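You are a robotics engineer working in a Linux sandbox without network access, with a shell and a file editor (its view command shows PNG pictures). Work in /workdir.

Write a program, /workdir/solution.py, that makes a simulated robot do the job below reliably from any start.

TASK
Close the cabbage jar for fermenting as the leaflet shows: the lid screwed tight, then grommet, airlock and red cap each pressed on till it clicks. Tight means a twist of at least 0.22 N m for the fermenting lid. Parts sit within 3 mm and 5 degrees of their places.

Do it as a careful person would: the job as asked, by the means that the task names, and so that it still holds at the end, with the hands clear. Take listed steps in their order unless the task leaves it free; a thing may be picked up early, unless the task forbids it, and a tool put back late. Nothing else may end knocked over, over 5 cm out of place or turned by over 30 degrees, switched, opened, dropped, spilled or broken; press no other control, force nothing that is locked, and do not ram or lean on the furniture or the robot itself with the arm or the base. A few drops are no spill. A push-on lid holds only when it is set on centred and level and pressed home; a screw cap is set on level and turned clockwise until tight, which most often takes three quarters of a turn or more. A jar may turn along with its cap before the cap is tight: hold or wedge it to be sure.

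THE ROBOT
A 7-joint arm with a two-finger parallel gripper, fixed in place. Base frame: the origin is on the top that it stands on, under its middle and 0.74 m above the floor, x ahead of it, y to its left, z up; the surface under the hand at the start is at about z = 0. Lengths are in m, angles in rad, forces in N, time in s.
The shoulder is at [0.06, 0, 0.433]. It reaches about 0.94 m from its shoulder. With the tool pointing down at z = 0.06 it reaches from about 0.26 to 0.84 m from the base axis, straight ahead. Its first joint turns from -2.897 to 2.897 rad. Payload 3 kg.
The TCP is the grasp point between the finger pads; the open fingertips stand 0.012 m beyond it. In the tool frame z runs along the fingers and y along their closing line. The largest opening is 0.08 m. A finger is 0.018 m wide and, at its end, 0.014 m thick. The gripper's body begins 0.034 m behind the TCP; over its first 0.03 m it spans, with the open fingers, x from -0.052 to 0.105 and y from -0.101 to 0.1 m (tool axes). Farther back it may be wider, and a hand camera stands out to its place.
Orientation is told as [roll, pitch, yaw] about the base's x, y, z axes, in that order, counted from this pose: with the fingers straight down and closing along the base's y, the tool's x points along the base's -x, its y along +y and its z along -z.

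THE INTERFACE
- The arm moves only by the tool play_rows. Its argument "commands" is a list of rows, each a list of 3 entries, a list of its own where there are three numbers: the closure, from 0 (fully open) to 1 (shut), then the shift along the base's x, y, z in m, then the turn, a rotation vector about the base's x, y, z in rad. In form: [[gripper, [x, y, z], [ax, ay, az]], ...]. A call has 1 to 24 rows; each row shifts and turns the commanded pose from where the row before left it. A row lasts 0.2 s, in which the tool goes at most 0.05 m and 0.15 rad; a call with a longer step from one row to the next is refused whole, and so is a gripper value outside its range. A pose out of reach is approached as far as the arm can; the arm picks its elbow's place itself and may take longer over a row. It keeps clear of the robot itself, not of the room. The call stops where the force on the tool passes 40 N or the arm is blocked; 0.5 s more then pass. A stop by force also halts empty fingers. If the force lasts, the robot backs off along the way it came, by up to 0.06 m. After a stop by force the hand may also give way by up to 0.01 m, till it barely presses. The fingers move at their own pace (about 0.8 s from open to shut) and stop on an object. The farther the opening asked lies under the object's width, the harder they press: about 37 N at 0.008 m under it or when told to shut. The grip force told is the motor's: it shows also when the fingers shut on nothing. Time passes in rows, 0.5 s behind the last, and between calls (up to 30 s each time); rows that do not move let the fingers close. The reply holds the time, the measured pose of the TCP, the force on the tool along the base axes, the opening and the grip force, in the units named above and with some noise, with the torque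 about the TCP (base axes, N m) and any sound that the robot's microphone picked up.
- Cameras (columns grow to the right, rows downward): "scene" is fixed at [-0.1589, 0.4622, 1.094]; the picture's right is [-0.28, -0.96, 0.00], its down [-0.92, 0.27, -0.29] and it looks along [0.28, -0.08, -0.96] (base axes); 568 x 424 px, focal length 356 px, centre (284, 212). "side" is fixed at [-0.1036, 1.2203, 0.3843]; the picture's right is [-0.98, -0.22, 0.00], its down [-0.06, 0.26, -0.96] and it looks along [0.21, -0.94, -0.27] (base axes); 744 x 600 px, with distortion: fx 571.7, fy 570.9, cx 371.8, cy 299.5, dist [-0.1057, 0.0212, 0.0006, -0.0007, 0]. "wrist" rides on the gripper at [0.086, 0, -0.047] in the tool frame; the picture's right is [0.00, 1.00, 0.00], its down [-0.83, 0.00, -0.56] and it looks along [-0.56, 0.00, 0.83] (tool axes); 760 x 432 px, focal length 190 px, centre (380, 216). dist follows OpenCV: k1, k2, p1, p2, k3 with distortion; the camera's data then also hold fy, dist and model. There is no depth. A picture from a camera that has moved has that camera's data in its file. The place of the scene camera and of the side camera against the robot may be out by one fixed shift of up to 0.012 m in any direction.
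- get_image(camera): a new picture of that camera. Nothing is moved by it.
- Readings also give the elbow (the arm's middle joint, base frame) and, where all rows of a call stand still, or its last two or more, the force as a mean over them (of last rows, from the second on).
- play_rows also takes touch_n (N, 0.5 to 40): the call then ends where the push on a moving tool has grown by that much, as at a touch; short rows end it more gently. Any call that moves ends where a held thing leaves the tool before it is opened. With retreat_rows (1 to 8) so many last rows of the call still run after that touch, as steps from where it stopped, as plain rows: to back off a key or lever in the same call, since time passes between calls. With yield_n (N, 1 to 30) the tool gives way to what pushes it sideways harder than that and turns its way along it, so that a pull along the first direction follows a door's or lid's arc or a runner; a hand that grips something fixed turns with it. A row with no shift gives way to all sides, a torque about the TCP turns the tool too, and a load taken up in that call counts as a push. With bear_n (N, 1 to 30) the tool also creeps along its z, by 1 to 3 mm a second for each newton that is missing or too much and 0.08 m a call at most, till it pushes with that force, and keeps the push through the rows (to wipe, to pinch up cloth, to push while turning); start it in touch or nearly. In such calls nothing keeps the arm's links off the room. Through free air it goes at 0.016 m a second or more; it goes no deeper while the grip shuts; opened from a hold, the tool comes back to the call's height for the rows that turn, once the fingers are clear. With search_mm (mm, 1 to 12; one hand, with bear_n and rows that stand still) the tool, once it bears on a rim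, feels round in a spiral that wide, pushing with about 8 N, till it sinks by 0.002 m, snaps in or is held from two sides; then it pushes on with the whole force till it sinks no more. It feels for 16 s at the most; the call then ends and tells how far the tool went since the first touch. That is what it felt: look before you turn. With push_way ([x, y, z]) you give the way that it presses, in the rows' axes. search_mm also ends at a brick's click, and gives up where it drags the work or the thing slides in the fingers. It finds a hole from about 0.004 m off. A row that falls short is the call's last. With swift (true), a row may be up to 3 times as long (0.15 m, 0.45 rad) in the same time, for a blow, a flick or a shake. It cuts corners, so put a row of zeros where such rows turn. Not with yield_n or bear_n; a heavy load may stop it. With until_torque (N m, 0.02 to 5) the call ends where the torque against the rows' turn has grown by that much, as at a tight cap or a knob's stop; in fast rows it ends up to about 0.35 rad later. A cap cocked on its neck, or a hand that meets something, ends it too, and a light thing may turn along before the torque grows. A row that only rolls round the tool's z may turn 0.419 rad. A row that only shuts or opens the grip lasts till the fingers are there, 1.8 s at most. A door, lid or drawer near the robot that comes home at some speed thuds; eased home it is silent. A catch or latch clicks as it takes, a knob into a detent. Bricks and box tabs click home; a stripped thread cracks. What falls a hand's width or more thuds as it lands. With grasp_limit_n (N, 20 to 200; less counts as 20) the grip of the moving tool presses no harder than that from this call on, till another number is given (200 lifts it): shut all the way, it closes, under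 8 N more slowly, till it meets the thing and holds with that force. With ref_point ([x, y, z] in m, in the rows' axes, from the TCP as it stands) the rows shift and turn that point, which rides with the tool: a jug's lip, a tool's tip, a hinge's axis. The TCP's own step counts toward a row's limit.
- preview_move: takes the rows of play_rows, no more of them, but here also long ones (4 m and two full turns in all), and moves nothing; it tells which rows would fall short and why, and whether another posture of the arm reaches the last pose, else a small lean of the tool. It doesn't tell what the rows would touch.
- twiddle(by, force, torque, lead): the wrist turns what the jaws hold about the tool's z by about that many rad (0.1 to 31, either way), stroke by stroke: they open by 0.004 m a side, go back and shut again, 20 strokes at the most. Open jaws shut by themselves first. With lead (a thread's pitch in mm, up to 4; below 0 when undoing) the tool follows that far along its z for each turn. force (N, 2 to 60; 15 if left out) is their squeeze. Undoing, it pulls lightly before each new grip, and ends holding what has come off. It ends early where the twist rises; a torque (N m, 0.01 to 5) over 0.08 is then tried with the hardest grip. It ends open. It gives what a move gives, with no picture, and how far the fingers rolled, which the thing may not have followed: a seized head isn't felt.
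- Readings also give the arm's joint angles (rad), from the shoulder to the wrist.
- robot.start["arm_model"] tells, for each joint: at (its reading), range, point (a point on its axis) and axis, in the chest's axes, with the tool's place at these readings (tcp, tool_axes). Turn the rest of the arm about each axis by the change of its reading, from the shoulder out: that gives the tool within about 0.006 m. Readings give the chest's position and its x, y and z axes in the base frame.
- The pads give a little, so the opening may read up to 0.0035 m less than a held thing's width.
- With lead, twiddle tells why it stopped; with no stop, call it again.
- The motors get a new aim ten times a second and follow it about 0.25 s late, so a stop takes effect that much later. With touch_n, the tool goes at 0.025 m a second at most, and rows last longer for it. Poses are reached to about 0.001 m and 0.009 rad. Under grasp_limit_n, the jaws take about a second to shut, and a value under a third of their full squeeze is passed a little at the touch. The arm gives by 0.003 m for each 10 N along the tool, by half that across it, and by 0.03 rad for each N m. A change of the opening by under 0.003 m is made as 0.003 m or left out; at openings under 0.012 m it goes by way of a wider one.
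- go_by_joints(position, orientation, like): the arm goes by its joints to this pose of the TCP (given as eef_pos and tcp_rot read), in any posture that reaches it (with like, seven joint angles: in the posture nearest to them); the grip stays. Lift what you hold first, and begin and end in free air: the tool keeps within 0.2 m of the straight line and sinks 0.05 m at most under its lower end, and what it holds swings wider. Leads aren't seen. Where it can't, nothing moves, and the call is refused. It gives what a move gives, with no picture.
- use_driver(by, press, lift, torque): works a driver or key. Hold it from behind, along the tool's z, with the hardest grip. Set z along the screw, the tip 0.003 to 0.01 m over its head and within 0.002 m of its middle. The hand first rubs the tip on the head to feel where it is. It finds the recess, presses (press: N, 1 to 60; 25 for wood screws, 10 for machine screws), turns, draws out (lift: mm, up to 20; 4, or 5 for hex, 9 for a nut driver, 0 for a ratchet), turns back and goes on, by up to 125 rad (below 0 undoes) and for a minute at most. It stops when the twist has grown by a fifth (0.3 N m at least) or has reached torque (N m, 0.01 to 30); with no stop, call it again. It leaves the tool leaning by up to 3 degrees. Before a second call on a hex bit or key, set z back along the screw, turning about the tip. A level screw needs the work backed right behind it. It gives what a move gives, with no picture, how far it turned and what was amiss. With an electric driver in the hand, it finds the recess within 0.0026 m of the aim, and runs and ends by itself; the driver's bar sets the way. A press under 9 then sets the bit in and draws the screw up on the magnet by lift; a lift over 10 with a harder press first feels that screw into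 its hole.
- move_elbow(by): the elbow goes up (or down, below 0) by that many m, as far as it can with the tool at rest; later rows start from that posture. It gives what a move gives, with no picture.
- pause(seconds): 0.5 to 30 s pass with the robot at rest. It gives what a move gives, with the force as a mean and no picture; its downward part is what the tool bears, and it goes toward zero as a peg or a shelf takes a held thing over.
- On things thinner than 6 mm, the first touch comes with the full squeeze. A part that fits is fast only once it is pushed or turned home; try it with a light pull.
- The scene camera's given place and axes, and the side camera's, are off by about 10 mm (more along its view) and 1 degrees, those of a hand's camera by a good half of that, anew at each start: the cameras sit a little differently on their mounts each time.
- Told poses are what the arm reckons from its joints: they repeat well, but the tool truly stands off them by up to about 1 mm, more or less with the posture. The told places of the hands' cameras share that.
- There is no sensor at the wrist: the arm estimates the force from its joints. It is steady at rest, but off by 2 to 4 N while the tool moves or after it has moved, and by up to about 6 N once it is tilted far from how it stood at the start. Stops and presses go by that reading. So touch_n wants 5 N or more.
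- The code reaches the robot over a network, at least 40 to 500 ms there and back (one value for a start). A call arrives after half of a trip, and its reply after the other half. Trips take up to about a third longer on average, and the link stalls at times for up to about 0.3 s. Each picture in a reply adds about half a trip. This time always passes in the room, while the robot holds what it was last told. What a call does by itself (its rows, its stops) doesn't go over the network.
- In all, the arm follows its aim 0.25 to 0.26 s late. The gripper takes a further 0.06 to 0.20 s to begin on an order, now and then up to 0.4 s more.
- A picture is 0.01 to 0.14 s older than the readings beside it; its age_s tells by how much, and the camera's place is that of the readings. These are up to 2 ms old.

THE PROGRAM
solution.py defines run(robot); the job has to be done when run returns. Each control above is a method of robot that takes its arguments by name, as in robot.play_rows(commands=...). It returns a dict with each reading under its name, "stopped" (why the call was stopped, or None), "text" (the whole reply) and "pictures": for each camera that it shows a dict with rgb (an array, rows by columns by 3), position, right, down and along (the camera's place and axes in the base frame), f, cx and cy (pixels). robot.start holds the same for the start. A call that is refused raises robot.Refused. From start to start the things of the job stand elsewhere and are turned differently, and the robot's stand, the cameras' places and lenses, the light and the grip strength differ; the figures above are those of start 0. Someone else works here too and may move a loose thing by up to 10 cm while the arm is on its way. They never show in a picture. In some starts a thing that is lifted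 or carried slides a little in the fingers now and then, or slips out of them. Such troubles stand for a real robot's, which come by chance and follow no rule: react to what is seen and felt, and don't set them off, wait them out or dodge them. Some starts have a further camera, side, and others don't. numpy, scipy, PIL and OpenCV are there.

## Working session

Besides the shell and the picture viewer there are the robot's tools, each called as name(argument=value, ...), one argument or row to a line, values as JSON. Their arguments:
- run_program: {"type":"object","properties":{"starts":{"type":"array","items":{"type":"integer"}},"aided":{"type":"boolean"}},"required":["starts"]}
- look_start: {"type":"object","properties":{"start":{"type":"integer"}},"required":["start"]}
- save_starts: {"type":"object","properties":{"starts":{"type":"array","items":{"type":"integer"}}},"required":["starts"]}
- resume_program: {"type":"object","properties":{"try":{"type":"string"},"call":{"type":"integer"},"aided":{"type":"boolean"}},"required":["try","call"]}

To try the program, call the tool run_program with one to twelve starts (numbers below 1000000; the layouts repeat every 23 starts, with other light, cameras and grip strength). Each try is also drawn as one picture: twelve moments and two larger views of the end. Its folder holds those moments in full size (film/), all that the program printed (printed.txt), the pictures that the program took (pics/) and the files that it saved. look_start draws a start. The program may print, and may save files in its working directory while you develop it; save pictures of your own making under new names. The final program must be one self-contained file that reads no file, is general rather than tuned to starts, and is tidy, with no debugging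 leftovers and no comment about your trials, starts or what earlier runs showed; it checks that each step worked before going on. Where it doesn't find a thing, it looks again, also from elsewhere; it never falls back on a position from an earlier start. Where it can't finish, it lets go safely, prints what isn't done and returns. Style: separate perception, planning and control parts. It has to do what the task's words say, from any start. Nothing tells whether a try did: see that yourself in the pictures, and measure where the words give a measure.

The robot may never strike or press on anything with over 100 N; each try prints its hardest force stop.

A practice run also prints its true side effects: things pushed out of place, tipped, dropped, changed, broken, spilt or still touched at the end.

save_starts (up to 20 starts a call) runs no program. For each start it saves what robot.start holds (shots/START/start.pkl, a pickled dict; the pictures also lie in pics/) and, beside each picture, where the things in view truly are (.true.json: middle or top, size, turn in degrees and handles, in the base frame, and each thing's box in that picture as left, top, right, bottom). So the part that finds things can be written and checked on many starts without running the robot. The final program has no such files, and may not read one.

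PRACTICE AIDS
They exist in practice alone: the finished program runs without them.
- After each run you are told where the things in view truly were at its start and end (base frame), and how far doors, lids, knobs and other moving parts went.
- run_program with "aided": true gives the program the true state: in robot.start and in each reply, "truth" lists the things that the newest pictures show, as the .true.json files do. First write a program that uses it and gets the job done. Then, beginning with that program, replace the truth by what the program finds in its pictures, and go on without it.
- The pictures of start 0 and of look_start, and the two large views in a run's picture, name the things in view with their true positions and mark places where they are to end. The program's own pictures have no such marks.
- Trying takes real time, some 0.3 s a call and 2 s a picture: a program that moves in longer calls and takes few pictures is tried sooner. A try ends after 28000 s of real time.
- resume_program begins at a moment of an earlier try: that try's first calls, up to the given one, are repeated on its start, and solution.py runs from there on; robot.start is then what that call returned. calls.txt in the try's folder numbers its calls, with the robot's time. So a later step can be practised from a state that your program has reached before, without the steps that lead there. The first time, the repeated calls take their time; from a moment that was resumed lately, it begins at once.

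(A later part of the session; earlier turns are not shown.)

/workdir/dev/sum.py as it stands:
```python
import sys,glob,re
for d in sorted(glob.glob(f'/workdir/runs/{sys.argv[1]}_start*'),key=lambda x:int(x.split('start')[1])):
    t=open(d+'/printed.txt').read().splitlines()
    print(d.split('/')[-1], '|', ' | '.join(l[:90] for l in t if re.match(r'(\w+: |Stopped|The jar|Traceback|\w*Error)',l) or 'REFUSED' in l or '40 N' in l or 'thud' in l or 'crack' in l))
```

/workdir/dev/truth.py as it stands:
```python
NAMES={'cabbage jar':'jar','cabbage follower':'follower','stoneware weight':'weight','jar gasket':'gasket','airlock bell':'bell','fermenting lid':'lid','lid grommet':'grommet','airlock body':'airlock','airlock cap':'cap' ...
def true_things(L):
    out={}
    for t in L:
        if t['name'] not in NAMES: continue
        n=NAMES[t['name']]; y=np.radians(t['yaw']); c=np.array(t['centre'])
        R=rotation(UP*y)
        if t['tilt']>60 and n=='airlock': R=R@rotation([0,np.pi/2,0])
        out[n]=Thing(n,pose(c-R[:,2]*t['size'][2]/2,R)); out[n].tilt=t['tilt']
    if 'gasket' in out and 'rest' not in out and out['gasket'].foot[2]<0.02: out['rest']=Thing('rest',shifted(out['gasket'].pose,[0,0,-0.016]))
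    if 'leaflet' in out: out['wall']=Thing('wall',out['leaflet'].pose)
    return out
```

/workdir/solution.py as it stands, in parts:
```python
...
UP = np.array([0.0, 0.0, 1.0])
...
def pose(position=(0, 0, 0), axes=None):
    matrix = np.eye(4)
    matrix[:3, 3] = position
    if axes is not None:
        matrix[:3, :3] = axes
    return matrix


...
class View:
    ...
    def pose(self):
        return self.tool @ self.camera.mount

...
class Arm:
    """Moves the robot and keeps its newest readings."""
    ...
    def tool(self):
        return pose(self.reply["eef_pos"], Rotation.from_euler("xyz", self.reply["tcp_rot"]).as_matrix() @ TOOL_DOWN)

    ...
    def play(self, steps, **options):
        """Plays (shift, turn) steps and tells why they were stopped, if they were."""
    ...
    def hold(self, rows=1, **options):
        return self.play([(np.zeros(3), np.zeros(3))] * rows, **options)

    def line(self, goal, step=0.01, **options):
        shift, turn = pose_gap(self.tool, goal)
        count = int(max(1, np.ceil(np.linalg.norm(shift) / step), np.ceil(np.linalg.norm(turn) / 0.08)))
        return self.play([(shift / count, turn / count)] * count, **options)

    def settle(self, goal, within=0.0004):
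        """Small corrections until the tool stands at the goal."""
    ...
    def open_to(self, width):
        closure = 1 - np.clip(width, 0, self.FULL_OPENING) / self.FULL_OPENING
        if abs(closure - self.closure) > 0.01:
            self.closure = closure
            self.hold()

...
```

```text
...............................................................................
...............................................................................
...............................................................................
...............................................................................

start 2: the program ran to its end; ended at 855 s after 625 calls; force stops 5, the hardest at 40 N; side effects: none; picture: runs/029_start2/film.png
truly, at the start (base frame, m): cabbage jar middle [0.416, -0.09, 0.075], turned 156.0 degrees; cabbage follower middle [0.578, 0.126, 0.023], turned 92.0 degrees; stoneware weight middle [0.196, 0.075, 0.014], turned -142.0 degrees; jar gasket middle [0.34, 0.185, 0.018], turned -61.0 degrees; airlock bell middle [0.699, -0.471, 0.018], turned 60.0 degrees; fermenting lid middle [0.714, -0.143, 0.019], turned -30.0 degrees; lid grommet middle [0.67, -0.371, 0.009], turned 143.0 degrees; airlock body middle [0.829, -0.305, 0.018], turned -45.0 degrees; airlock cap middle [0.621, -0.052, 0.006], turned -153.0 degrees; gasket rest middle [0.34, 0.185, 0.008], turned -61.0 degrees; airlock block middle [0.615, -0.247, 0.012], turned -45.0 degrees
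truly, at the end (base frame, m): cabbage jar middle [0.419, -0.089, 0.075], turned 151.0 degrees; cabbage follower middle [0.419, -0.089, 0.115], turned -128.0 degrees; stoneware weight middle [0.42, -0.09, 0.111], turned -88.0 degrees; jar gasket middle [0.42, -0.089, 0.132], turned -169.0 degrees; airlock bell middle [0.699, -0.471, 0.018], turned 60.0 degrees; fermenting lid middle [0.419, -0.089, 0.153], turned 25.0 degrees; lid grommet middle [0.419, -0.089, 0.171], turned 131.0 degrees; airlock body middle [0.148, -0.021, 0.018], turned 76.0 degrees; airlock cap middle [0.621, -0.052, 0.006], turned -153.0 degrees; gasket rest middle [0.341, 0.185, 0.008], turned -61.0 degrees
814.9 [ 0.4121 -0.0512  0.2199]
find_again airlock t 819.5 [ 0.4115 -0.0508  0.2691]
  find airlock (array([ 0.132, -0.016,  0.018]), 'err [-15.8   4.6  -0.2] tilt 90/91')
take airlock t 832.2 [ 0.4118 -0.0519  0.2201]
airlock: the arm finds no way there; looking again
recover airlock t 832.2 [ 0.4118 -0.0519  0.2201]
find_again airlock t 836.7 [ 0.4123 -0.0515  0.2699]
  find airlock (array([ 0.132, -0.016,  0.018]), 'err [-15.9   4.6  -0.2] tilt 90/91')
Stopped: the airlock did not get to its place. Not done: airlock, bell, cap.
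withdraw t 849.3 [ 0.4117 -0.0511  0.2201]
...............................................................................
...............................................................................
...............................................................................
...............................................................................
...............................................................................
...............................................................................
...............................................................................
...............................................................................
...............................................................................
...............................................................................
...............................................................................
...............................................................................
...............................................................................
...............................................................................
...............................................................................
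...............................................................................
...............................................................................
...............................................................................
...............................................................................
...............................................................................
...............................................................................
...............................................................................
...............................................................................
...............................................................................

start 3: the program ran to its end; ended at 856 s after 565 calls; force stops 0; side effects: none; picture: runs/029_start3/film.png
truly, at the start (base frame, m): cabbage jar middle [0.681, 0.118, 0.075], turned -72.0 degrees; cabbage follower middle [0.537, 0.405, 0.023], turned 116.0 degrees; stoneware weight middle [0.715, 0.531, 0.014], turned 38.0 degrees; jar gasket middle [0.774, 0.381, 0.018], turned -140.0 degrees; airlock bell middle [0.459, 0.191, 0.018], turned -114.0 degrees; fermenting lid middle [0.49, 0.021, 0.019], turned -134.0 degrees; lid grommet middle [0.446, 0.319, 0.009], turned -89.0 degrees; airlock body middle [0.195, 0.122, 0.018], turned -79.0 degrees; airlock cap middle [0.358, -0.115, 0.006], turned 122.0 degrees; airlock block middle [0.318, 0.092, 0.012], turned -135.0 degrees; sauerkraut leaflet middle [0.503, -0.266, 0.133], turned -138.0 degrees
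truly, at the end (base frame, m): cabbage jar middle [0.682, 0.119, 0.075], turned -71.0 degrees; cabbage follower middle [0.682, 0.119, 0.115], turned 87.0 degrees; stoneware weight middle [0.682, 0.118, 0.111], turned -41.0 degrees; jar gasket middle [0.681, 0.118, 0.132], turned 2.0 degrees; airlock bell middle [0.684, 0.119, 0.208], turned -133.0 degrees; fermenting lid middle [0.682, 0.119, 0.153], turned 47.0 degrees; lid grommet middle [0.682, 0.119, 0.171], turned -120.0 degrees; airlock body middle [0.682, 0.119, 0.201], turned 76.0 degrees; airlock cap middle [0.682, 0.119, 0.238], turned 11.0 degrees; airlock block middle [0.318, 0.092, 0.012], turned -135.0 degrees
]), 'err [-0.1 -0.2 -0.1] tilt 3/0')
press_home cap t 830.7 [0.6822 0.119  0.3046]
   HEARD snap t 839.8
   stop t 839.8 [0.6823, 0.119, 0.2567] [0.2, -0.9, 1.7] stopped in row 10: the force on the tool changed by as much as was ask
   bear {'bear_n': 10} [0.6824, 0.1192, 0.2565] [-1.1, -2.0, 10.1]
   bear {'bear_n': 16} [0.6827, 0.119, 0.2562] [-2.5, -0.8, 15.2]
   HEARD pop t 845.3
   bear {'bear_n': 22} [0.6839, 0.1191, 0.2562] [-4.0, -1.3, 23.1]
   bear {'bear_n': 27} [0.6838, 0.1191, 0.2561] [-4.1, -1.3, 25.9]
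The jar is closed.
withdraw t 849.3 [0.6817 0.1187 0.2714]
...............................................................................
...............................................................................
...............................................................................
...............................................................................
...............................................................................
...............................................................................
...............................................................................
...............................................................................
...............................................................................
...............................................................................
...............................................................................
...............................................................................
...............................................................................
...............................................................................
...............................................................................
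...............................................................................
...............................................................................
...............................................................................
...............................................................................
...............................................................................
...............................................................................
...............................................................................
...............................................................................
...............................................................................

start 4: the program ran to its end; ended at 1184 s after 693 calls; force stops 0; side effects: none; picture: runs/029_start4/film.png
truly, at the start (base frame, m): cabbage jar middle [0.424, 0.144, 0.075], turned 98.0 degrees; cabbage follower middle [0.197, 0.18, 0.023], turned -114.0 degrees; stoneware weight middle [0.251, 0.387, 0.014], turned -7.0 degrees; jar gasket middle [0.473, 0.382, 0.018], turned -70.0 degrees; airlock bell middle [0.223, -0.32, 0.018], turned 30.0 degrees; fermenting lid middle [0.407, -0.058, 0.019], turned 52.0 degrees; lid grommet middle [0.368, -0.192, 0.009], turned -51.0 degrees; airlock body middle [0.21, 0.044, 0.018], turned -62.0 degrees; airlock cap middle [0.286, -0.247, 0.006], turned 24.0 degrees; airlock block middle [0.26, -0.11, 0.012], turned -90.0 degrees; sauerkraut leaflet middle [0.644, -0.053, 0.133], turned -89.0 degrees
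truly, at the end (base frame, m): cabbage jar middle [0.424, 0.144, 0.075], turned 97.0 degrees; cabbage follower middle [0.424, 0.144, 0.115], turned 115.0 degrees; stoneware weight middle [0.424, 0.144, 0.111], turned -39.0 degrees; jar gasket middle [0.424, 0.145, 0.132], turned -31.0 degrees; airlock bell middle [0.223, -0.32, 0.018], turned 30.0 degrees; fermenting lid middle [0.424, 0.144, 0.153], turned 62.0 degrees; lid grommet middle [0.424, 0.144, 0.171], turned 177.0 degrees; airlock body middle [0.204, 0.042, 0.018], turned -144.0 degrees; airlock cap middle [0.286, -0.247, 0.006], turned 24.0 degrees
-0.5 -1.   0. ] err [-0.1  1.1 -0.2] tilt 90/90 w 0.0490 ff 0.0
set_down t 1122.3 [0.223  0.0206 0.0932]
  pic 117 fit airlock HELD conf 0.03 moved [0.1 0.4 1.7] err [ 76.2 338.4  71.5] tilt 89/90 w 0.0490 ff 0.0
airlock: it is not in the hand; looking again
recover airlock t 1132.5 [0.3043 0.3956 0.0927]
find_again airlock t 1137.8 [0.3043 0.396  0.1425]
  find airlock None
  find airlock (array([0.204, 0.042, 0.018]), 'err [ 0.2 -0.5 -0.2] tilt 90/90')
Stopped: the airlock did not get to its place. Not done: airlock, bell, cap.
withdraw t 1177.4 [ 0.0725 -0.4137  0.4203]
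...............................................................................
...............................................................................
...............................................................................
...............................................................................
...............................................................................
...............................................................................
...............................................................................
...............................................................................
...............................................................................
...............................................................................
...............................................................................
...............................................................................
...............................................................................
...............................................................................
...............................................................................
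...............................................................................
...............................................................................
...............................................................................
...............................................................................
...............................................................................
...............................................................................
...............................................................................
...............................................................................
...............................................................................

start 5: the program ran to its end; ended at 916 s after 588 calls; force stops 2, the hardest at 40 N; side effects: none; picture: runs/029_start5/film.png
truly, at the start (base frame, m): cabbage jar middle [0.62, 0.17, 0.075], turned -168.0 degrees; cabbage follower middle [0.471, 0.341, 0.023], turned -49.0 degrees; stoneware weight middle [0.665, 0.456, 0.014], turned -7.0 degrees; jar gasket middle [0.795, 0.324, 0.018], turned -152.0 degrees; airlock bell middle [0.391, 0.084, 0.018], turned 77.0 degrees; fermenting lid middle [0.502, 0.015, 0.019], turned -132.0 degrees; lid grommet middle [0.342, -0.048, 0.009], turned 130.0 degrees; airlock body middle [0.218, 0.046, 0.018], turned -24.0 degrees; airlock cap middle [0.424, -0.163, 0.006], turned -123.0 degrees; sauerkraut leaflet middle [0.572, -0.256, 0.133], turned -145.0 degrees
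truly, at the end (base frame, m): cabbage jar middle [0.619, 0.172, 0.075], turned -170.0 degrees; cabbage follower middle [0.62, 0.172, 0.115], turned -51.0 degrees; stoneware weight middle [0.621, 0.171, 0.111], turned -28.0 degrees; jar gasket middle [0.62, 0.172, 0.132], turned -4.0 degrees; airlock bell middle [0.622, 0.172, 0.208], turned -13.0 degrees; fermenting lid middle [0.619, 0.172, 0.153], turned -2.0 degrees; lid grommet middle [0.62, 0.172, 0.171], turned 169.0 degrees; airlock body middle [0.62, 0.172, 0.201], turned -50.0 degrees; airlock cap middle [0.62, 0.172, 0.238], turned -82.0 degrees; airlock block middle [0.277, 0.163, 0.012], turned -120.0 degrees
 -1.1]), 'err [ 0.1 -0.6 -1.1] tilt 1/0')
press_home cap t 885.1 [0.6191 0.1711 0.305 ]
   HEARD snap t 900.3
   stop t 900.3 [0.6196, 0.1717, 0.2566] [0.2, -0.1, 3.8] stopped in row 8: the force on the tool changed by as much as was aske
   bear {'bear_n': 10} [0.6197, 0.1719, 0.2563] [0.0, -1.0, 10.3]
   bear {'bear_n': 16} [0.62, 0.172, 0.2562] [-1.9, -1.6, 14.6]
   HEARD pop t 906.2
   bear {'bear_n': 22} [0.6207, 0.172, 0.2562] [-3.3, -1.6, 21.9]
   bear {'bear_n': 27} [0.621, 0.172, 0.2561] [-4.5, -0.8, 27.0]
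The jar is closed.
withdraw t 910.2 [0.6188 0.1718 0.274 ]
...............................................................................
...............................................................................
...............................................................................
...............................................................................
...............................................................................
...............................................................................
...............................................................................
...............................................................................
...............................................................................
...............................................................................
...............................................................................
...............................................................................
...............................................................................
...............................................................................
...............................................................................
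...............................................................................
...............................................................................
...............................................................................
...............................................................................
...............................................................................
...............................................................................
...............................................................................
...............................................................................
...............................................................................

start 6: the program ran to its end; ended at 729 s after 521 calls; force stops 0; side effects: none; picture: runs/029_start6/film.png
truly, at the start (base frame, m): cabbage jar middle [0.43, 0.543, 0.075], turned 108.0 degrees; cabbage follower middle [0.166, 0.58, 0.023], turned 160.0 degrees; stoneware weight middle [0.192, 0.804, 0.014], turned -120.0 degrees; jar gasket middle [0.369, 0.743, 0.018], turned -90.0 degrees; airlock bell middle [0.26, 0.136, 0.018], turned -154.0 degrees; fermenting lid middle [0.392, 0.268, 0.019], turned 101.0 degrees; lid grommet middle [0.276, 0.564, 0.009], turned -154.0 degrees; airlock body middle [0.206, 0.41, 0.018], turned 28.0 degrees; airlock cap middle [0.45, 0.084, 0.006], turned -38.0 degrees; airlock block middle [0.26, 0.29, 0.012], turned -90.0 degrees
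truly, at the end (base frame, m): cabbage jar middle [0.429, 0.544, 0.075], turned 108.0 degrees; cabbage follower middle [0.43, 0.544, 0.115], turned 139.0 degrees; stoneware weight middle [0.431, 0.545, 0.111], turned 34.0 degrees; jar gasket middle [0.43, 0.545, 0.132], turned -129.0 degrees; airlock bell middle [0.428, 0.542, 0.208], turned -124.0 degrees; fermenting lid middle [0.429, 0.544, 0.153], turned -60.0 degrees; lid grommet middle [0.43, 0.544, 0.171], turned -37.0 degrees; airlock body middle [0.43, 0.544, 0.201], turned 136.0 degrees; airlock cap middle [0.43, 0.544, 0.238], turned 52.0 degrees; airlock block middle [0.26, 0.29, 0.012], turned -90.0 degrees
rray([ 0.3,  0.4, -0.9]), 'err [-0.7  0.2 -0.9] tilt 2/0')
press_home cap t 704.0 [0.4292 0.5444 0.3054]
   stop t 714.2 [0.4302, 0.5441, 0.2569] [-0.6, 1.4, 1.0] stopped in row 9: the force on the tool changed by as much as was aske
   HEARD pop t 716.0
   bear {'bear_n': 10} [0.4307, 0.5449, 0.2567] [-2.0, 0.5, 10.3]
   bear {'bear_n': 16} [0.4308, 0.5448, 0.2566] [-3.1, -0.8, 16.1]
   bear {'bear_n': 22} [0.431, 0.5451, 0.2565] [-2.8, -1.5, 21.3]
   bear {'bear_n': 27} [0.4314, 0.5457, 0.2564] [-2.9, -2.7, 26.6]
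The jar is closed.
withdraw t 723.1 [0.4303 0.5437 0.2722]
...............................................................................
...............................................................................
...............................................................................
...............................................................................
...............................................................................
...............................................................................
...............................................................................
...............................................................................
...............................................................................
...............................................................................
...............................................................................
...............................................................................
...............................................................................
...............................................................................
...............................................................................
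...............................................................................
...............................................................................
...............................................................................
...............................................................................
...............................................................................
...............................................................................
...............................................................................
...............................................................................
...............................................................................

start 7: the program ran to its end; ended at 833 s after 508 calls; force stops 3, the hardest at 40 N; side effects: none; picture: runs/029_start7/film.png
truly, at the start (base frame, m): cabbage jar middle [0.425, 0.15, 0.075], turned -111.0 degrees; cabbage follower middle [0.224, 0.053, 0.023], turned 171.0 degrees; stoneware weight middle [0.029, 0.403, 0.014], turned -121.0 degrees; jar gasket middle [0.3, 0.406, 0.018], turned -29.0 degrees; airlock bell middle [0.442, -0.204, 0.018], turned -126.0 degrees; fermenting lid middle [0.575, 0.022, 0.019], turned -35.0 degrees; lid grommet middle [0.356, -0.083, 0.009], turned 0.0 degrees; airlock body middle [0.709, -0.207, 0.018], turned 122.0 degrees; airlock cap middle [0.665, -0.086, 0.006], turned -140.0 degrees; gasket rest middle [0.3, 0.406, 0.008], turned -29.0 degrees
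truly, at the end (base frame, m): cabbage jar middle [0.425, 0.15, 0.075], turned -111.0 degrees; cabbage follower middle [0.425, 0.149, 0.115], turned -89.0 degrees; stoneware weight middle [0.425, 0.149, 0.111], turned 118.0 degrees; jar gasket middle [0.425, 0.15, 0.132], turned -69.0 degrees; airlock bell middle [0.427, 0.152, 0.208], turned -84.0 degrees; fermenting lid middle [0.425, 0.15, 0.153], turned -25.0 degrees; lid grommet middle [0.425, 0.15, 0.171], turned 177.0 degrees; airlock body middle [0.425, 0.15, 0.201], turned 41.0 degrees; airlock cap middle [0.425, 0.15, 0.238], turned 149.0 degrees; airlock block middle [0.474, -0.106, 0.012], turned -45.0 degrees
   stop t 809.5 [0.4248, 0.1501, 0.2566] [0.6, -0.4, 1.0] stopped in row 10: the force on the tool changed by as much as was ask
   bear {'bear_n': 10} [0.4247, 0.1501, 0.2564] [-2.1, 0.3, 9.1]
   bear {'bear_n': 16} [0.4247, 0.1501, 0.2561] [-0.8, -0.1, 17.6]
   bear {'bear_n': 22} [0.4252, 0.1504, 0.256] [-4.8, -1.3, 22.8]
   bear {'bear_n': 27} [0.4252, 0.1505, 0.256] [-4.5, -3.4, 27.6]
   stop t 818.4 [0.4256, 0.1509, 0.2562] [1.2, 2.0, 2.1] stopped in row 2: the force on the tool passed its limit at 40 N (the 
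The jar is closed.
withdraw t 820.4 [0.4251 0.1505 0.2862]
...............................................................................
...............................................................................
...............................................................................
...............................................................................
...............................................................................
...............................................................................
...............................................................................
...............................................................................
...............................................................................
...............................................................................
...............................................................................
...............................................................................
...............................................................................
...............................................................................
...............................................................................
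...............................................................................
...............................................................................
...............................................................................
...............................................................................
...............................................................................
...............................................................................
...............................................................................
...............................................................................
...............................................................................

start 8: the program ran to its end; ended at 1206 s after 762 calls; force stops 19, the hardest at 51 N; side effects: none; picture: runs/029_start8/film.png
truly, at the start (base frame, m): cabbage jar middle [0.312, 0.211, 0.075], turned -96.0 degrees; cabbage follower middle [0.111, 0.304, 0.023], turned -75.0 degrees; stoneware weight middle [0.267, 0.59, 0.014], turned -105.0 degrees; jar gasket middle [0.424, 0.463, 0.018], turned -84.0 degrees; airlock bell middle [0.281, -0.156, 0.018], turned 53.0 degrees; fermenting lid middle [0.377, 0.035, 0.019], turned -95.0 degrees; lid grommet middle [0.22, -0.211, 0.009], turned -138.0 degrees; airlock body middle [0.452, 0.205, 0.018], turned -119.0 degrees; airlock cap middle [0.434, -0.127, 0.006], turned -17.0 degrees; gasket rest middle [0.424, 0.463, 0.008], turned -84.0 degrees
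truly, at the end (base frame, m): cabbage jar middle [0.311, 0.212, 0.075], turned -139.0 degrees; cabbage follower middle [0.309, 0.213, 0.115], turned -157.0 degrees; stoneware weight middle [0.308, 0.212, 0.111], turned -176.0 degrees; jar gasket middle [0.311, 0.213, 0.132], turned -42.0 degrees; airlock bell middle [0.313, 0.214, 0.208], turned 133.0 degrees; fermenting lid middle [0.311, 0.212, 0.153], turned 84.0 degrees; lid grommet middle [0.311, 0.212, 0.171], turned -47.0 degrees; airlock body middle [0.311, 0.212, 0.201], turned 26.0 degrees; airlock cap middle [0.311, 0.212, 0.237], turned 42.0 degrees; airlock block middle [0.26, -0.01, 0.012], turned -90.0 degrees
err [-0.4  0.1 -0.5] tilt 2/0')
press_home cap t 1181.5 [0.311  0.2122 0.3053]
   stop t 1189.7 [0.3115, 0.2124, 0.2571] [1.0, 1.1, 0.3] stopped in row 8: the force on the tool changed by as much as was aske
   HEARD snap t 1191.7
   bear {'bear_n': 10} [0.3115, 0.213, 0.2555] [-0.2, -2.3, 10.2]
   HEARD pop t 1193.7
   bear {'bear_n': 16} [0.3117, 0.2132, 0.2554] [-0.4, -0.5, 13.1]
   bear {'bear_n': 22} [0.3123, 0.2137, 0.2554] [-2.3, -2.0, 23.1]
   bear {'bear_n': 27} [0.3131, 0.2141, 0.2552] [-3.8, -2.3, 29.0]
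The jar is closed.
withdraw t 1199.8 [0.3105 0.2126 0.2746]
...............................................................................
...............................................................................
...............................................................................
...............................................................................
...............................................................................
...............................................................................
...............................................................................
...............................................................................
...............................................................................
...............................................................................
...............................................................................
...............................................................................
...............................................................................
...............................................................................
...............................................................................
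...............................................................................
...............................................................................
...............................................................................
...............................................................................
...............................................................................
...............................................................................
...............................................................................
...............................................................................
...............................................................................

start 9: the program ran to its end; ended at 684 s after 496 calls; force stops 0; side effects: none; picture: runs/029_start9/film.png
truly, at the start (base frame, m): cabbage jar middle [0.448, -0.143, 0.075], turned -178.0 degrees; cabbage follower middle [0.659, -0.248, 0.023], turned -5.0 degrees; stoneware weight middle [0.742, -0.03, 0.014], turned 111.0 degrees; jar gasket middle [0.662, -0.468, 0.018], turned 167.0 degrees; airlock bell middle [0.269, -0.041, 0.018], turned 128.0 degrees; fermenting lid middle [0.221, -0.392, 0.019], turned 2.0 degrees; lid grommet middle [0.342, -0.132, 0.009], turned 178.0 degrees; airlock body middle [0.267, -0.187, 0.045], turned -42.0 degrees; airlock cap middle [0.023, -0.348, 0.006], turned 163.0 degrees; airlock block middle [0.275, -0.218, 0.012], turned -171.0 degrees; gasket rest middle [0.662, -0.468, 0.008], turned 167.0 degrees
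truly, at the end (base frame, m): cabbage jar middle [0.45, -0.145, 0.075], turned 179.0 degrees; cabbage follower middle [0.448, -0.145, 0.115], turned -107.0 degrees; stoneware weight middle [0.449, -0.146, 0.111], turned -101.0 degrees; jar gasket middle [0.448, -0.144, 0.132], turned 17.0 degrees; airlock bell middle [0.269, -0.041, 0.018], turned 128.0 degrees; fermenting lid middle [0.45, -0.145, 0.153], turned 18.0 degrees; lid grommet middle [0.873, -0.693, 0.01], turned 15.0 degrees; airlock body middle [0.267, -0.187, 0.045], turned -42.0 degrees; airlock cap middle [0.023, -0.348, 0.006], turned 163.0 degrees
again grommet t 591.2 [ 0.0725 -0.413   0.4698]
  find grommet None
  find grommet None
grommet: it is not in sight; looking again
recover grommet t 618.5 [0.0729 0.4138 0.42  ]
find_again grommet t 621.7 [0.073  0.414  0.4701]
  find grommet None
  find grommet None
grommet: it is not in sight; looking again
recover grommet t 648.9 [ 0.073  -0.4136  0.4203]
find_again grommet t 651.9 [ 0.073  -0.4135  0.4699]
  find grommet None
  find grommet None
Stopped: the grommet did not get to its place. Not done: grommet, airlock, bell, cap.
withdraw t 679.4 [0.0729 0.4137 0.4204]
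...............................................................................
...............................................................................
...............................................................................
...............................................................................
...............................................................................
...............................................................................
...............................................................................
...............................................................................
...............................................................................
...............................................................................
...............................................................................
...............................................................................
...............................................................................
...............................................................................
...............................................................................
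...............................................................................
...............................................................................
...............................................................................
...............................................................................
...............................................................................
...............................................................................
...............................................................................
...............................................................................
...............................................................................

start 10: the program ran to its end; ended at 1078 s after 696 calls; force stops 4, the hardest at 40 N; side effects: none; picture: runs/029_start10/film.png
truly, at the start (base frame, m): cabbage jar middle [0.403, -0.139, 0.075], turned 86.0 degrees; cabbage follower middle [0.417, 0.119, 0.023], turned 19.0 degrees; stoneware weight middle [0.174, -0.209, 0.014], turned -97.0 degrees; jar gasket middle [0.204, 0.167, 0.018], turned 20.0 degrees; airlock bell middle [0.842, -0.157, 0.018], turned 144.0 degrees; fermenting lid middle [0.64, 0.07, 0.019], turned 0.0 degrees; lid grommet middle [0.887, -0.053, 0.009], turned -141.0 degrees; airlock body middle [0.587, -0.148, 0.018], turned -24.0 degrees; airlock cap middle [0.789, 0.048, 0.006], turned 120.0 degrees; airlock block middle [0.66, -0.09, 0.012], turned 0.0 degrees
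truly, at the end (base frame, m): cabbage jar middle [0.403, -0.137, 0.075], turned 83.0 degrees; cabbage follower middle [0.403, -0.135, 0.115], turned -93.0 degrees; stoneware weight middle [0.403, -0.134, 0.111], turned -3.0 degrees; jar gasket middle [0.404, -0.137, 0.132], turned -2.0 degrees; airlock bell middle [0.406, -0.138, 0.208], turned -33.0 degrees; fermenting lid middle [0.403, -0.137, 0.153], turned 20.0 degrees; lid grommet middle [0.403, -0.137, 0.171], turned 3.0 degrees; airlock body middle [0.403, -0.137, 0.201], turned -36.0 degrees; airlock cap middle [0.403, -0.137, 0.237], turned -151.0 degrees
,  1.5]), 'err [ 0.1 -1.1  0.5] tilt 1/0')
press_home cap t 1047.0 [ 0.4021 -0.1364  0.3045]
   stop t 1061.2 [0.4035, -0.1385, 0.2581] [-1.1, -2.1, 1.5] stopped in row 9: the force on the tool changed by as much as was aske
   HEARD snap t 1063.1
   bear {'bear_n': 10} [0.4039, -0.1386, 0.2566] [-2.1, -1.1, 8.2]
   bear {'bear_n': 16} [0.4044, -0.1384, 0.2564] [-3.5, -1.3, 15.9]
   bear {'bear_n': 22} [0.4044, -0.1385, 0.255] [-4.3, 0.6, 20.0]
   bear {'bear_n': 27} [0.4047, -0.1385, 0.2549] [-5.1, -1.0, 25.2]
The jar is closed.
withdraw t 1071.0 [ 0.4035 -0.1381  0.2753]
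...............................................................................
...............................................................................
...............................................................................
...............................................................................
...............................................................................
...............................................................................
...............................................................................
...............................................................................
...............................................................................
...............................................................................
...............................................................................
...............................................................................
...............................................................................
...............................................................................
...............................................................................
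...............................................................................
...............................................................................
...............................................................................
...............................................................................
...............................................................................
...............................................................................
...............................................................................
...............................................................................
...............................................................................
```

```bash
cd /workdir; sed -i "s/print('\\\\n'.join(\['.'\*79\]\*24))/print(' '*1900+'.')/" dev/log.py; tail -2 dev/log.py; python3 dev/sum.py 029 | cut -c1-900; for s in 21 0 1 3 5 6 7 8 10; do echo "== $s: $(grep -E '^(press_home|set_on_jar|screw_lid|let_go|inspect)|HEARD' runs/029_start$s/printed.txt | sed -n '/screw_lid/,$p' | awk '{ if ($1=="HEARD") printf "[%s %s] ", $2, $3; else printf "%s ", substr($1,1,3) ($2=="t"?"":":" substr($2,1,3)) }' | sed 's/ t\]/]/g')"; done
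```

```text
    try: _run(robot)
    finally: print(' '*1900+'.')
029_start0 | airlock: it is not in the hand; looking again | airlock: it is not in the hand; looking again | airlock: it is not in the hand; looking again |    REFUSED [ 1.56  0.38  0.21  2.3  -0.34  0.09 -3.23] [ 1.18 -0.4   0.18  2.15 -0.09 -0.0 | The jar is closed.
029_start1 | lid: it is not where it was; looking again |    stop t 604.5 [0.3836, 0.2568, 0.1923] [-0.4, -0.2, 0.2] stopped in row 2: the force on  | The jar is closed.
029_start2 | follower: it has slipped out of the fingers; looking again | weight: it is not where it was; looking again |    stop t 486.5 [0.4187, -0.0881, 0.1682] [0.8, 0.4, 1.2] stopped in row 3: the force on t |    stop t 500.1 [0.4193, -0.0886, 0.1682] [-1.8, 0.6, 2.8] stopped in row 3: the force on  |    stop t 514.0 [0.4191, -0.0885, 0.1682] [0.6, -1.5, 0.8] stopped in row 3: the force on  |    stop t 527.9 [0.4181, -0.088, 0.1682] [1.0, 1.6, 0.9] stopped in row 3: the force on th | lid: it does not get tight; looking again |    stop t 654.4 [0.4223, -0.089, 0.1925] [-2.2, -0.5, 5.6] stopped in row 2: the force on  | airlock: it has slipped out of the fingers; looking again | airlock: it is not in the hand; looking again |    HEARD thud t 727.0 | airlock: the arm finds no way there; looking again | airlock: the arm finds no way there; looking again | airlock: the arm finds no way t
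029_start3 | The jar is closed.
029_start4 | airlock: it is not in the hand; looking again | airlock: it is not in the hand; looking again | airlock: it is not in the hand; looking again | airlock: it is not in the hand; looking again | airlock: it is not in the hand; looking again | airlock: it is not in the hand; looking again | Stopped: the airlock did not get to its place. Not done: airlock, bell, cap.
029_start5 |    stop t 409.8 [0.6204, 0.1705, 0.168] [0.3, 2.7, 0.2] stopped in row 3: the force on the |    stop t 440.7 [0.6209, 0.1705, 0.1679] [2.1, 0.6, 1.7] stopped in row 3: the force on th | lid: it does not get tight; looking again | The jar is closed.
029_start6 | grommet: it has slipped out of the fingers; looking again |    HEARD thud t 416.9 | The jar is closed.
029_start7 |    stop t 589.9 [0.4243, 0.1512, 0.1921] [-1.0, 2.0, 1.4] stopped in row 2: the force on t |    stop t 674.9 [0.4256, 0.1512, 0.2522] [-0.1, 1.2, 2.1] stopped in row 2: the force on t |    stop t 818.4 [0.4256, 0.1509, 0.2562] [1.2, 2.0, 2.1] stopped in row 2: the force on th | The jar is closed.
029_start8 | gasket: the jar is not where it was; looking again | lid: it has slipped out of the fingers; looking again |    stop t 399.2 [0.3139, 0.2095, 0.1722] [2.3, 2.3, -0.7] stopped in row 14: the force on  |    stop t 422.2 [0.3133, 0.2094, 0.1716] [-4.7, -6.3, 21.7] stopped in row 13: the force o |    stop t 436.7 [0.3141, 0.2089, 0.1716] [1.5, 1.8, -1.4] stopped in row 3: the force on t |    stop t 439.9 [0.3094, 0.207, 0.1717] [-0.6, 4.3, -14.2] stopped in row 2: the force on  |    stop t 443.1 [0.3074, 0.2051, 0.1715] [0.2, -0.3, -1.1] stopped in row 1: the force on  |    stop t 488.4 [0.3142, 0.2079, 0.1711] [0.9, 0.4, -0.2] stopped in row 3: the force on t |    stop t 489.6 [0.3139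, 0.2073, 0.1708] [2.0, 2.5, -8.9] stopped in row 2: the force on t |    stop t 505.3 [0.3167, 0.206, 0.1717] [9.1, -1.4, 0.9] stopped in row 3: the force on th | lid: it does not get tight; lookin
029_start9 | lid: it does not sit right; looking again | grommet: it has slipped out of the fingers; looking again |    HEARD thud t 505.3 | grommet: it is not in the hand; looking again | grommet: it is not in sight; looking again | grommet: it is not in sight; looking again | grommet: it is not in sight; looking again | grommet: it is not in sight; looking again | Stopped: the grommet did not get to its place. Not done: grommet, airlock, bell, cap.
029_start10 | weight: it has slipped out of the fingers; looking again |    HEARD thud t 262.9 | weight: it has slipped out of the fingers; looking again |    stop t 383.3 [0.3956, 0.0601, 0.1805] [0.0, 3.2, 0.2] the force on the tool passed its  | gasket: the arm was stopped on its way (the force on the tool passed its limit at 40 N (th | gasket: it caught on an edge; looking again | gasket: it is not in the hand; looking again |    stop t 636.0 [0.4036, -0.1382, 0.168] [-0.2, 0.5, -0.7] stopped in row 3: the force on  |    stop t 651.1 [0.4039, -0.1387, 0.168] [-0.3, 0.0, -1.2] stopped in row 3: the force on  |    stop t 761.0 [0.4041, -0.1378, 0.1921] [-1.7, -0.8, 4.9] stopped in row 2: the force on | The jar is closed.
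029_start21 |    stop t 449.6 [0.1183, 0.4257, 0.192] [-0.2, 0.7, 4.0] stopped in row 2: the force on th |    REFUSED [ 0.32  0.46  0.28  2.81  0.83 -0.17  1.68] [-0.02 -0.52  0.56  2.97  0.44  0.6 |    REFUSED [ 0.32  0.46  0.28  2.81  0.83 -0.17  1.68] [-0.07 -0.35  0.63  2.99  0.45  0.4 |    REFUSED [ 0.32  0.46  0.28  2.81  0.83 -0.17  1.68] [-0.02 -0.52  0.56  2.97  0.44  0.6 |    REFUSED [ 0.32  0.46  0.28  2.81  0.83 -0.17  1.68] [-0.02 -0.52  0.56  2.97  0.44  0.6 |    REFUSED [ 0.32  0.46  0.28  2.81  0.83 -0.17  1.68] [-0.02 -0.52  0.56  2.97  0.44  0.6 |    REFUSED [ 0.32  0.46  0.28  2.81  0.83 -0.17  1.68] [-0.07 -0.35  0.63  2.99  0.45  0.4 | cap: the arm finds no way there; looking again |    REFUSED [ 0.8   0.22 -0.16  2.89  0.81  0.05  1.75] [-0.02 -0.52  0.56  2.97  0.44  0.6 |    REFUSED [ 0.8   0.22 -0.16  2.89  0.81  0.05  1.75] [-0.07 -0.35  0.62  2.99  0.45  0.4 | 
== 21: scr set:gro let ins:gro pre:gro [snap] set:air let ins:air pre:air [snap] set:bel let ins:bel set:cap set:cap set:cap let [snap] ins:cap pre:cap 
== 0: scr set:gro let ins:gro pre:gro [snap] set:air let ins:air pre:air [snap] set:bel let ins:bel set:cap let ins:cap pre:cap [snap] [pop] 
== 1: scr set:gro let ins:gro pre:gro [snap] set:air let ins:air pre:air [snap] set:bel let ins:bel set:cap let ins:cap pre:cap [snap, pop] 
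== 3: scr set:gro let ins:gro pre:gro [snap] let set:air let ins:air pre:air [snap] set:bel let ins:bel set:cap let ins:cap pre:cap [snap] [pop] 
== 5: scr scr set:gro let ins:gro pre:gro [snap] let set:air let ins:air pre:air [snap] set:bel let ins:bel set:cap let ins:cap pre:cap [snap] [pop] 
== 6: scr set:gro [thud] set:gro let ins:gro pre:gro [snap] set:air let ins:air pre:air [snap] set:bel let ins:bel set:cap let [snap] ins:cap pre:cap [pop] 
== 7: scr set:gro let ins:gro pre:gro [snap] set:air let ins:air pre:air [snap] set:bel let ins:bel set:cap let ins:cap pre:cap [snap] 
== 8: scr set:lid let ins:lid scr set:lid scr set:gro let ins:gro pre:gro [snap] let set:air let ins:air pre:air [snap] set:bel let ins:bel set:cap let ins:cap pre:cap [snap] [pop] 
== 10: scr set:gro let ins:gro pre:gro [snap] let set:air let ins:air pre:air [snap] set:bel let ins:bel set:cap [pop] let ins:cap pre:cap [snap] 
```

```bash
cd /workdir && sed -n '/press_home airlock/,$p' runs/029_start10/printed.txt | cut -c1-150 | grep -v "^ *\.$" | grep -v '^\.\.\.' ; sed -n '/press_home airlock/,$p' runs/029_start6/printed.txt | cut -c1-150 | grep -E "bear|HEARD|stop|^[a-z]"; tail -12 runs/029_start6/calls.txt
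```

```text
press_home airlock t 890.4 [ 0.4029 -0.1376  0.301 ]
   stop t 906.1 [0.4049, -0.1366, 0.2537] [0.5, -1.5, 1.0] stopped in row 9: the force on the tool changed by as much as was aske
   bear {'bear_n': 10} [0.4055, -0.1368, 0.2534] [-1.5, -1.1, 10.4]
   bear {'bear_n': 16} [0.4054, -0.137, 0.2533] [-1.9, -0.9, 15.7]
   HEARD snap t 911.9
   bear {'bear_n': 22} [0.4056, -0.137, 0.2524] [-5.7, 0.7, 21.1]
   bear {'bear_n': 27} [0.4058, -0.1371, 0.2523] [-5.7, 1.6, 26.3]
take bell t 915.8 [ 0.4046 -0.1362  0.2719]
  pic 84 fit bell  conf 0.88 moved [-0.4  1.   0. ] err [ 0.1 -0.  -0.5] tilt 0/0 w 0.0409 ff 0.1
  pic 85 fit bell  conf 0.80 moved [0.1 0.1 0. ] err [ 0.2  0.1 -0.5] tilt 0/0 w 0.0409 ff 0.0
  pic 86 fit bell HELD conf 0.76 moved [-0.2 -0.2  0. ] err [ 0.  -0.1 -0.5] tilt 0/0 w 0.0200 ff 17.3
set_on_jar bell t 946.6 [ 0.8404 -0.1567  0.1105]
  pic 87 fit bell HELD conf 0.86 moved [ 0.3 -0.4  2.6] err [-0.8  0.1  2.6] tilt 2/3 w 0.0198 ff 22.5
  pic 87 fit lid+grommet+airlock  conf 0.81 moved [ 1.6 -0.6  0. ] err [ 1.3 -0.9 -0.4] tilt 0/0 w 0.0198 ff 22.5
  pic 88 fit bell HELD conf 0.84 moved [-0.3 -0.1 -0.3] err [-1.1 -0.   2.6] tilt 0/1 w 0.0198 ff 22.4
  pic 88 fit lid+grommet+airlock  conf 0.81 moved [0.1 0.1 0. ] err [ 1.4 -0.8 -0.4] tilt 0/0 w 0.0198 ff 22.4
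   stop t 970.0 [0.4054, -0.1384, 0.2543] [-1.9, -2.2, 1.0] stopped in row 9: the force on the tool changed by as much as was aske
let_go t 970.9 [ 0.4051 -0.1382  0.2563]
inspect bell t 975.0 [ 0.4053 -0.1381  0.304 ]
  pic 90 fit lid+grommet+airlock  conf 0.67 moved [-1.2  0.4  0. ] err [ 0.2 -0.4 -0.4] tilt 0/0 w 0.0796 ff 0.0
  pic 90 top_shown 0.89
  pic 90 find_near bell conf [0.67  nan 0.66] (array([0., 0., 0.]), 'err [-2.8  0.6 -0.5] tilt 0/0')
take cap t 985.0 [ 0.4045 -0.1376  0.2845]
  pic 91 fit cap  conf 0.92 moved [0.5 0.8 0. ] err [0.4 0.  0. ] tilt 0/0 w 0.0616 ff 0.1
  pic 92 fit cap  conf 0.72 moved [-0.   0.6  0. ] err [0.4 0.7 0. ] tilt 0/0 w 0.0616 ff 0.0
  pic 93 fit cap HELD conf 0.63 moved [0.9 0.1 0. ] err [1.3 0.7 0. ] tilt 0/0 w 0.0412 ff 18.1
set_on_jar cap t 1009.2 [0.7885 0.0486 0.0849]
  pic 94 fit cap HELD conf 0.90 moved [ 0.5 -1.2  1.1] err [ 0.9 -0.7  1.3] tilt 1/0 w 0.0412 ff 17.5
  pic 94 fit lid+grommet+airlock  conf 0.67 moved [-0.9  0.3  0. ] err [-0.7 -0.1 -0.4] tilt 0/0 w 0.0412 ff 17.5
  pic 95 fit cap HELD conf 0.91 moved [ 0.4 -0.2  0.1] err [ 0.5 -1.   1.7] tilt 1/0 w 0.0412 ff 17.4
  pic 95 fit lid+grommet+airlock  conf 0.57 moved [-0.4  0.2  0. ] err [-1.1  0.2 -0.4] tilt 0/0 w 0.0412 ff 17.4
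   HEARD pop t 1025.9
   stop t 1025.9 [0.4009, -0.1372, 0.2473] [0.5, -2.0, 0.8] stopped in row 7: the force on the tool changed by as much as was aske
let_go t 1025.9 [ 0.4009 -0.1372  0.2473]
inspect cap t 1028.9 [ 0.4004 -0.1365  0.2763]
  pic 97 fit lid+grommet+airlock  conf 0.77 moved [ 1.2 -1.2  0. ] err [ 0.1 -1.  -0.4] tilt 0/0 w 0.0799 ff 0.1
  pic 97 find_near cap conf [0.87] (array([-0.1,  0. ,  1.5]), 'err [ 0.1 -1.1  0.5] tilt 1/0')
press_home cap t 1047.0 [ 0.4021 -0.1364  0.3045]
   stop t 1061.2 [0.4035, -0.1385, 0.2581] [-1.1, -2.1, 1.5] stopped in row 9: the force on the tool changed by as much as was aske
   HEARD snap t 1063.1
   bear {'bear_n': 10} [0.4039, -0.1386, 0.2566] [-2.1, -1.1, 8.2]
   bear {'bear_n': 16} [0.4044, -0.1384, 0.2564] [-3.5, -1.3, 15.9]
   bear {'bear_n': 22} [0.4044, -0.1385, 0.255] [-4.3, 0.6, 20.0]
   bear {'bear_n': 27} [0.4047, -0.1385, 0.2549] [-5.1, -1.0, 25.2]
The jar is closed.
withdraw t 1071.0 [ 0.4035 -0.1381  0.2753]
press_home airlock t 568.0 [0.4288 0.5443 0.301 ]
   stop t 575.9 [0.4295, 0.5444, 0.2537] [-2.1, 1.2, 0.8] stopped in row 9: the force on the tool changed by as much as was aske
   bear {'bear_n': 10} [0.4294, 0.5446, 0.2535] [-2.5, -0.3, 8.9]
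   bear {'bear_n': 16} [0.4296, 0.5454, 0.2532] [-3.4, -1.6, 15.8]
   HEARD snap t 581.2
   bear {'bear_n': 22} [0.4294, 0.5452, 0.2524] [-5.2, -4.7, 21.5]
   bear {'bear_n': 27} [0.4299, 0.5455, 0.2523] [-6.5, -7.2, 27.0]
take bell t 584.8 [0.4286 0.5439 0.2672]
set_on_jar bell t 610.1 [0.2627 0.1368 0.1104]
   stop t 630.3 [0.4285, 0.544, 0.2551] [-0.3, 1.4, 1.6] stopped in row 10: the force on the tool changed by as much as was ask
let_go t 631.1 [0.4283 0.5439 0.2571]
inspect bell t 634.6 [0.4286 0.5437 0.3054]
take cap t 651.6 [0.4284 0.5429 0.2852]
set_on_jar cap t 674.6 [0.45   0.0844 0.0859]
   stop t 691.1 [0.4288, 0.5443, 0.2472] [0.3, 0.0, 0.5] stopped in row 11: the force on the tool changed by as much as was ask
let_go t 691.1 [0.4288 0.5443 0.2472]
   HEARD snap t 692.1
inspect cap t 693.9 [0.4281 0.544  0.2758]
press_home cap t 704.0 [0.4292 0.5444 0.3054]
   stop t 714.2 [0.4302, 0.5441, 0.2569] [-0.6, 1.4, 1.0] stopped in row 9: the force on the tool changed by as much as was aske
   HEARD pop t 716.0
   bear {'bear_n': 10} [0.4307, 0.5449, 0.2567] [-2.0, 0.5, 10.3]
   bear {'bear_n': 16} [0.4308, 0.5448, 0.2566] [-3.1, -0.8, 16.1]
   bear {'bear_n': 22} [0.431, 0.5451, 0.2565] [-2.8, -1.5, 21.3]
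   bear {'bear_n': 27} [0.4314, 0.5457, 0.2564] [-2.9, -2.7, 26.6]
withdraw t 723.1 [0.4303 0.5437 0.2722]
510 709.4 s play_rows
511 710.2 s play_rows
512 711.8 s play_rows
513 714.2 s play_rows
514 716.0 s play_rows
515 717.8 s play_rows
516 719.6 s play_rows
517 721.4 s play_rows
518 723.1 s play_rows
519 725.3 s play_rows
520 726.7 s play_rows
521 729.0 s go_by_joints
```

```bash
cd /workdir && tail -5 runs/029_start7/calls.txt; cat > dev/probe_pull.py <<'EOF'
def run(robot):
    arm=Arm(robot)
    def T():
        o=robot.get_image(camera='wrist'); return {NAMES.get(t['name']):t for t in o['truth']}
    def z():
        t=T(); return {k:(t[k]['centre'],t[k]['tilt']) for k in ('cap','airlock','grommet') if k in t}
    arm.open_to(0.06); t=T(); print(z())
    goal=pose(np.array(t['cap']['centre'])+UP*0.009,arm.tool[:3,:3])
    arm.line(goal,step=0.004); arm.settle(goal); arm.open_to(0); arm.hold(3)
    print(arm.reply.get('heard'),arm.reply['contact_force'],z())
    for i in range(14):
        arm.play([(UP*0.001,np.zeros(3)),(np.zeros(3),)*2,(np.zeros(3),)*2])
        print(arm.reply.get('heard'),arm.reply['eef_pos'][2],arm.reply['contact_force'], z() if i in(4,13) else '')
EOF
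cat src/*.py dev/truth.py dev/probe_pull.py > solution.py
```

```text
504 824.5 s play_rows
505 826.6 s go_by_joints
506 828.7 s go_by_joints
507 830.8 s go_by_joints
508 832.9 s go_by_joints
```

resume_program(
  try="runs/029_start6",
  call=519,
  aided=true,
)

```text
start 6: the program ran to its end; ended at 754 s after 27 calls; force stops 0; side effects: kraut cap is still touched; picture: runs/030_start6/film.png
truly, at the start (base frame, m): cabbage jar middle [0.43, 0.543, 0.075], turned 108.0 degrees; cabbage follower middle [0.166, 0.58, 0.023], turned 160.0 degrees; stoneware weight middle [0.192, 0.804, 0.014], turned -120.0 degrees; jar gasket middle [0.369, 0.743, 0.018], turned -90.0 degrees; airlock bell middle [0.26, 0.136, 0.018], turned -154.0 degrees; fermenting lid middle [0.392, 0.268, 0.019], turned 101.0 degrees; lid grommet middle [0.276, 0.564, 0.009], turned -154.0 degrees; airlock body middle [0.206, 0.41, 0.018], turned 28.0 degrees; airlock cap middle [0.45, 0.084, 0.006], turned -38.0 degrees; airlock block middle [0.26, 0.29, 0.012], turned -90.0 degrees
truly, at the end (base frame, m): cabbage jar middle [0.429, 0.544, 0.075], turned 108.0 degrees; cabbage follower middle [0.43, 0.544, 0.115], turned 139.0 degrees; stoneware weight middle [0.431, 0.545, 0.111], turned 34.0 degrees; jar gasket middle [0.43, 0.545, 0.132], turned -129.0 degrees; airlock bell middle [0.428, 0.542, 0.221], turned -124.0 degrees; fermenting lid middle [0.429, 0.544, 0.153], turned -60.0 degrees; lid grommet middle [0.429, 0.544, 0.184], turned -37.0 degrees; airlock body middle [0.429, 0.544, 0.214], turned 136.0 degrees; airlock cap middle [0.43, 0.545, 0.252], turned 52.0 degrees; gasket rest middle [0.369, 0.743, 0.008], turned -90.0 degrees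; airlock block middle [0.26, 0.29, 0.012], turned -90.0 degrees; sauerkraut leaflet middle [0.614, 0.205, 0.133], turned -93.0 degrees
{'cap': ([0.43, 0.544, 0.238], 0), 'airlock': ([0.43, 0.544, 0.201], 0), 'grommet': ([0.43, 0.544, 0.171], 0)}
None [-1.6, 0.9, 0.9] {'cap': ([0.43, 0.545, 0.238], 0), 'airlock': ([0.43, 0.544, 0.201], 0), 'grommet': ([0.429, 0.544, 0.171], 0)}
None 0.2492 [-1.9, 1.3, 1.3] 
None 0.2492 [-1.8, 1.3, 0.5] 
None 0.25 [-1.1, 0.3, 0.1] 
None 0.252 [-1.8, 0.6, -0.4] 
None 0.2527 [-1.9, 0.4, 0.3] {'cap': ([0.43, 0.545, 0.243], 0), 'airlock': ([0.43, 0.544, 0.206], 0), 'grommet': ([0.43, 0.544, 0.176], 0)}
None 0.2535 [-1.5, 0.3, 0.1] 
None 0.2543 [-1.3, 0.9, 0.5] 
None 0.2551 [-1.3, 1.3, 0.5] 
None 0.256 [-0.2, 1.5, -0.5] 
None 0.2579 [-0.1, 1.0, -0.8] 
None 0.2587 [0.5, 1.8, -1.1] 
None 0.2594 [1.2, 1.5, -1.4] 
None 0.2603 [1.0, 0.5, -1.3] 
None 0.2612 [1.5, 0.2, -1.5] {'cap': ([0.43, 0.545, 0.252], 0), 'airlock': ([0.429, 0.544, 0.214], 0), 'grommet': ([0.429, 0.544, 0.184], 0)}
```

resume_program(
  try="runs/029_start7",
  call=503,
  aided=true,
)

```text
start 7: the program ran to its end; ended at 859 s after 27 calls; force stops 3, the hardest at 40 N; side effects: kraut cap is still touched; picture: runs/031_start7/film.png
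truly, at the start (base frame, m): cabbage jar middle [0.425, 0.15, 0.075], turned -111.0 degrees; cabbage follower middle [0.224, 0.053, 0.023], turned 171.0 degrees; stoneware weight middle [0.029, 0.403, 0.014], turned -121.0 degrees; jar gasket middle [0.3, 0.406, 0.018], turned -29.0 degrees; airlock bell middle [0.442, -0.204, 0.018], turned -126.0 degrees; fermenting lid middle [0.575, 0.022, 0.019], turned -35.0 degrees; lid grommet middle [0.356, -0.083, 0.009], turned 0.0 degrees; airlock body middle [0.709, -0.207, 0.018], turned 122.0 degrees; airlock cap middle [0.665, -0.086, 0.006], turned -140.0 degrees; gasket rest middle [0.3, 0.406, 0.008], turned -29.0 degrees
truly, at the end (base frame, m): cabbage jar middle [0.425, 0.15, 0.075], turned -111.0 degrees; cabbage follower middle [0.425, 0.149, 0.115], turned -89.0 degrees; stoneware weight middle [0.425, 0.149, 0.111], turned 118.0 degrees; jar gasket middle [0.425, 0.15, 0.132], turned -69.0 degrees; airlock bell middle [0.427, 0.152, 0.208], turned -84.0 degrees; fermenting lid middle [0.425, 0.15, 0.153], turned -25.0 degrees; lid grommet middle [0.425, 0.15, 0.171], turned 177.0 degrees; airlock body middle [0.425, 0.15, 0.201], turned 41.0 degrees; airlock cap middle [0.425, 0.15, 0.252], turned 149.0 degrees; airlock block middle [0.474, -0.106, 0.012], turned -45.0 degrees; gasket rest middle [0.3, 0.405, 0.008], turned -29.0 degrees; sauerkraut leaflet middle [0.818, 0.057, 0.133], turned -44.0 degrees
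{'cap': ([0.425, 0.15, 0.238], 0), 'airlock': ([0.425, 0.15, 0.201], 0), 'grommet': ([0.425, 0.15, 0.171], 0)}
None [-0.2, 1.6, -1.8] {'cap': ([0.425, 0.15, 0.238], 0), 'airlock': ([0.425, 0.15, 0.201], 0), 'grommet': ([0.425, 0.15, 0.171], 0)}
None 0.2466 [0.8, 1.9, -5.0] 
None 0.2467 [0.7, 1.8, -8.3] 
pop 0.2513 [-0.8, 0.0, -0.2] 
None 0.2509 [1.0, 0.9, -0.8] 
None 0.2518 [1.3, 1.3, -0.9] {'cap': ([0.425, 0.15, 0.243], 0), 'airlock': ([0.425, 0.15, 0.201], 0), 'grommet': ([0.425, 0.15, 0.171], 0)}
None 0.2527 [1.2, 0.7, -0.3] 
None 0.2536 [0.7, 2.2, -1.4] 
None 0.2547 [0.9, 1.5, -1.8] 
None 0.2557 [0.3, 2.0, -1.5] 
None 0.2564 [1.4, 3.0, 0.1] 
None 0.2573 [0.4, 2.1, -1.5] 
None 0.2583 [0.6, 1.1, -0.6] 
None 0.2592 [-0.2, 1.1, -0.6] 
None 0.2604 [-0.6, 2.2, -0.9] {'cap': ([0.425, 0.15, 0.252], 0), 'airlock': ([0.425, 0.15, 0.201], 0), 'grommet': ([0.425, 0.15, 0.171], 0)}
```

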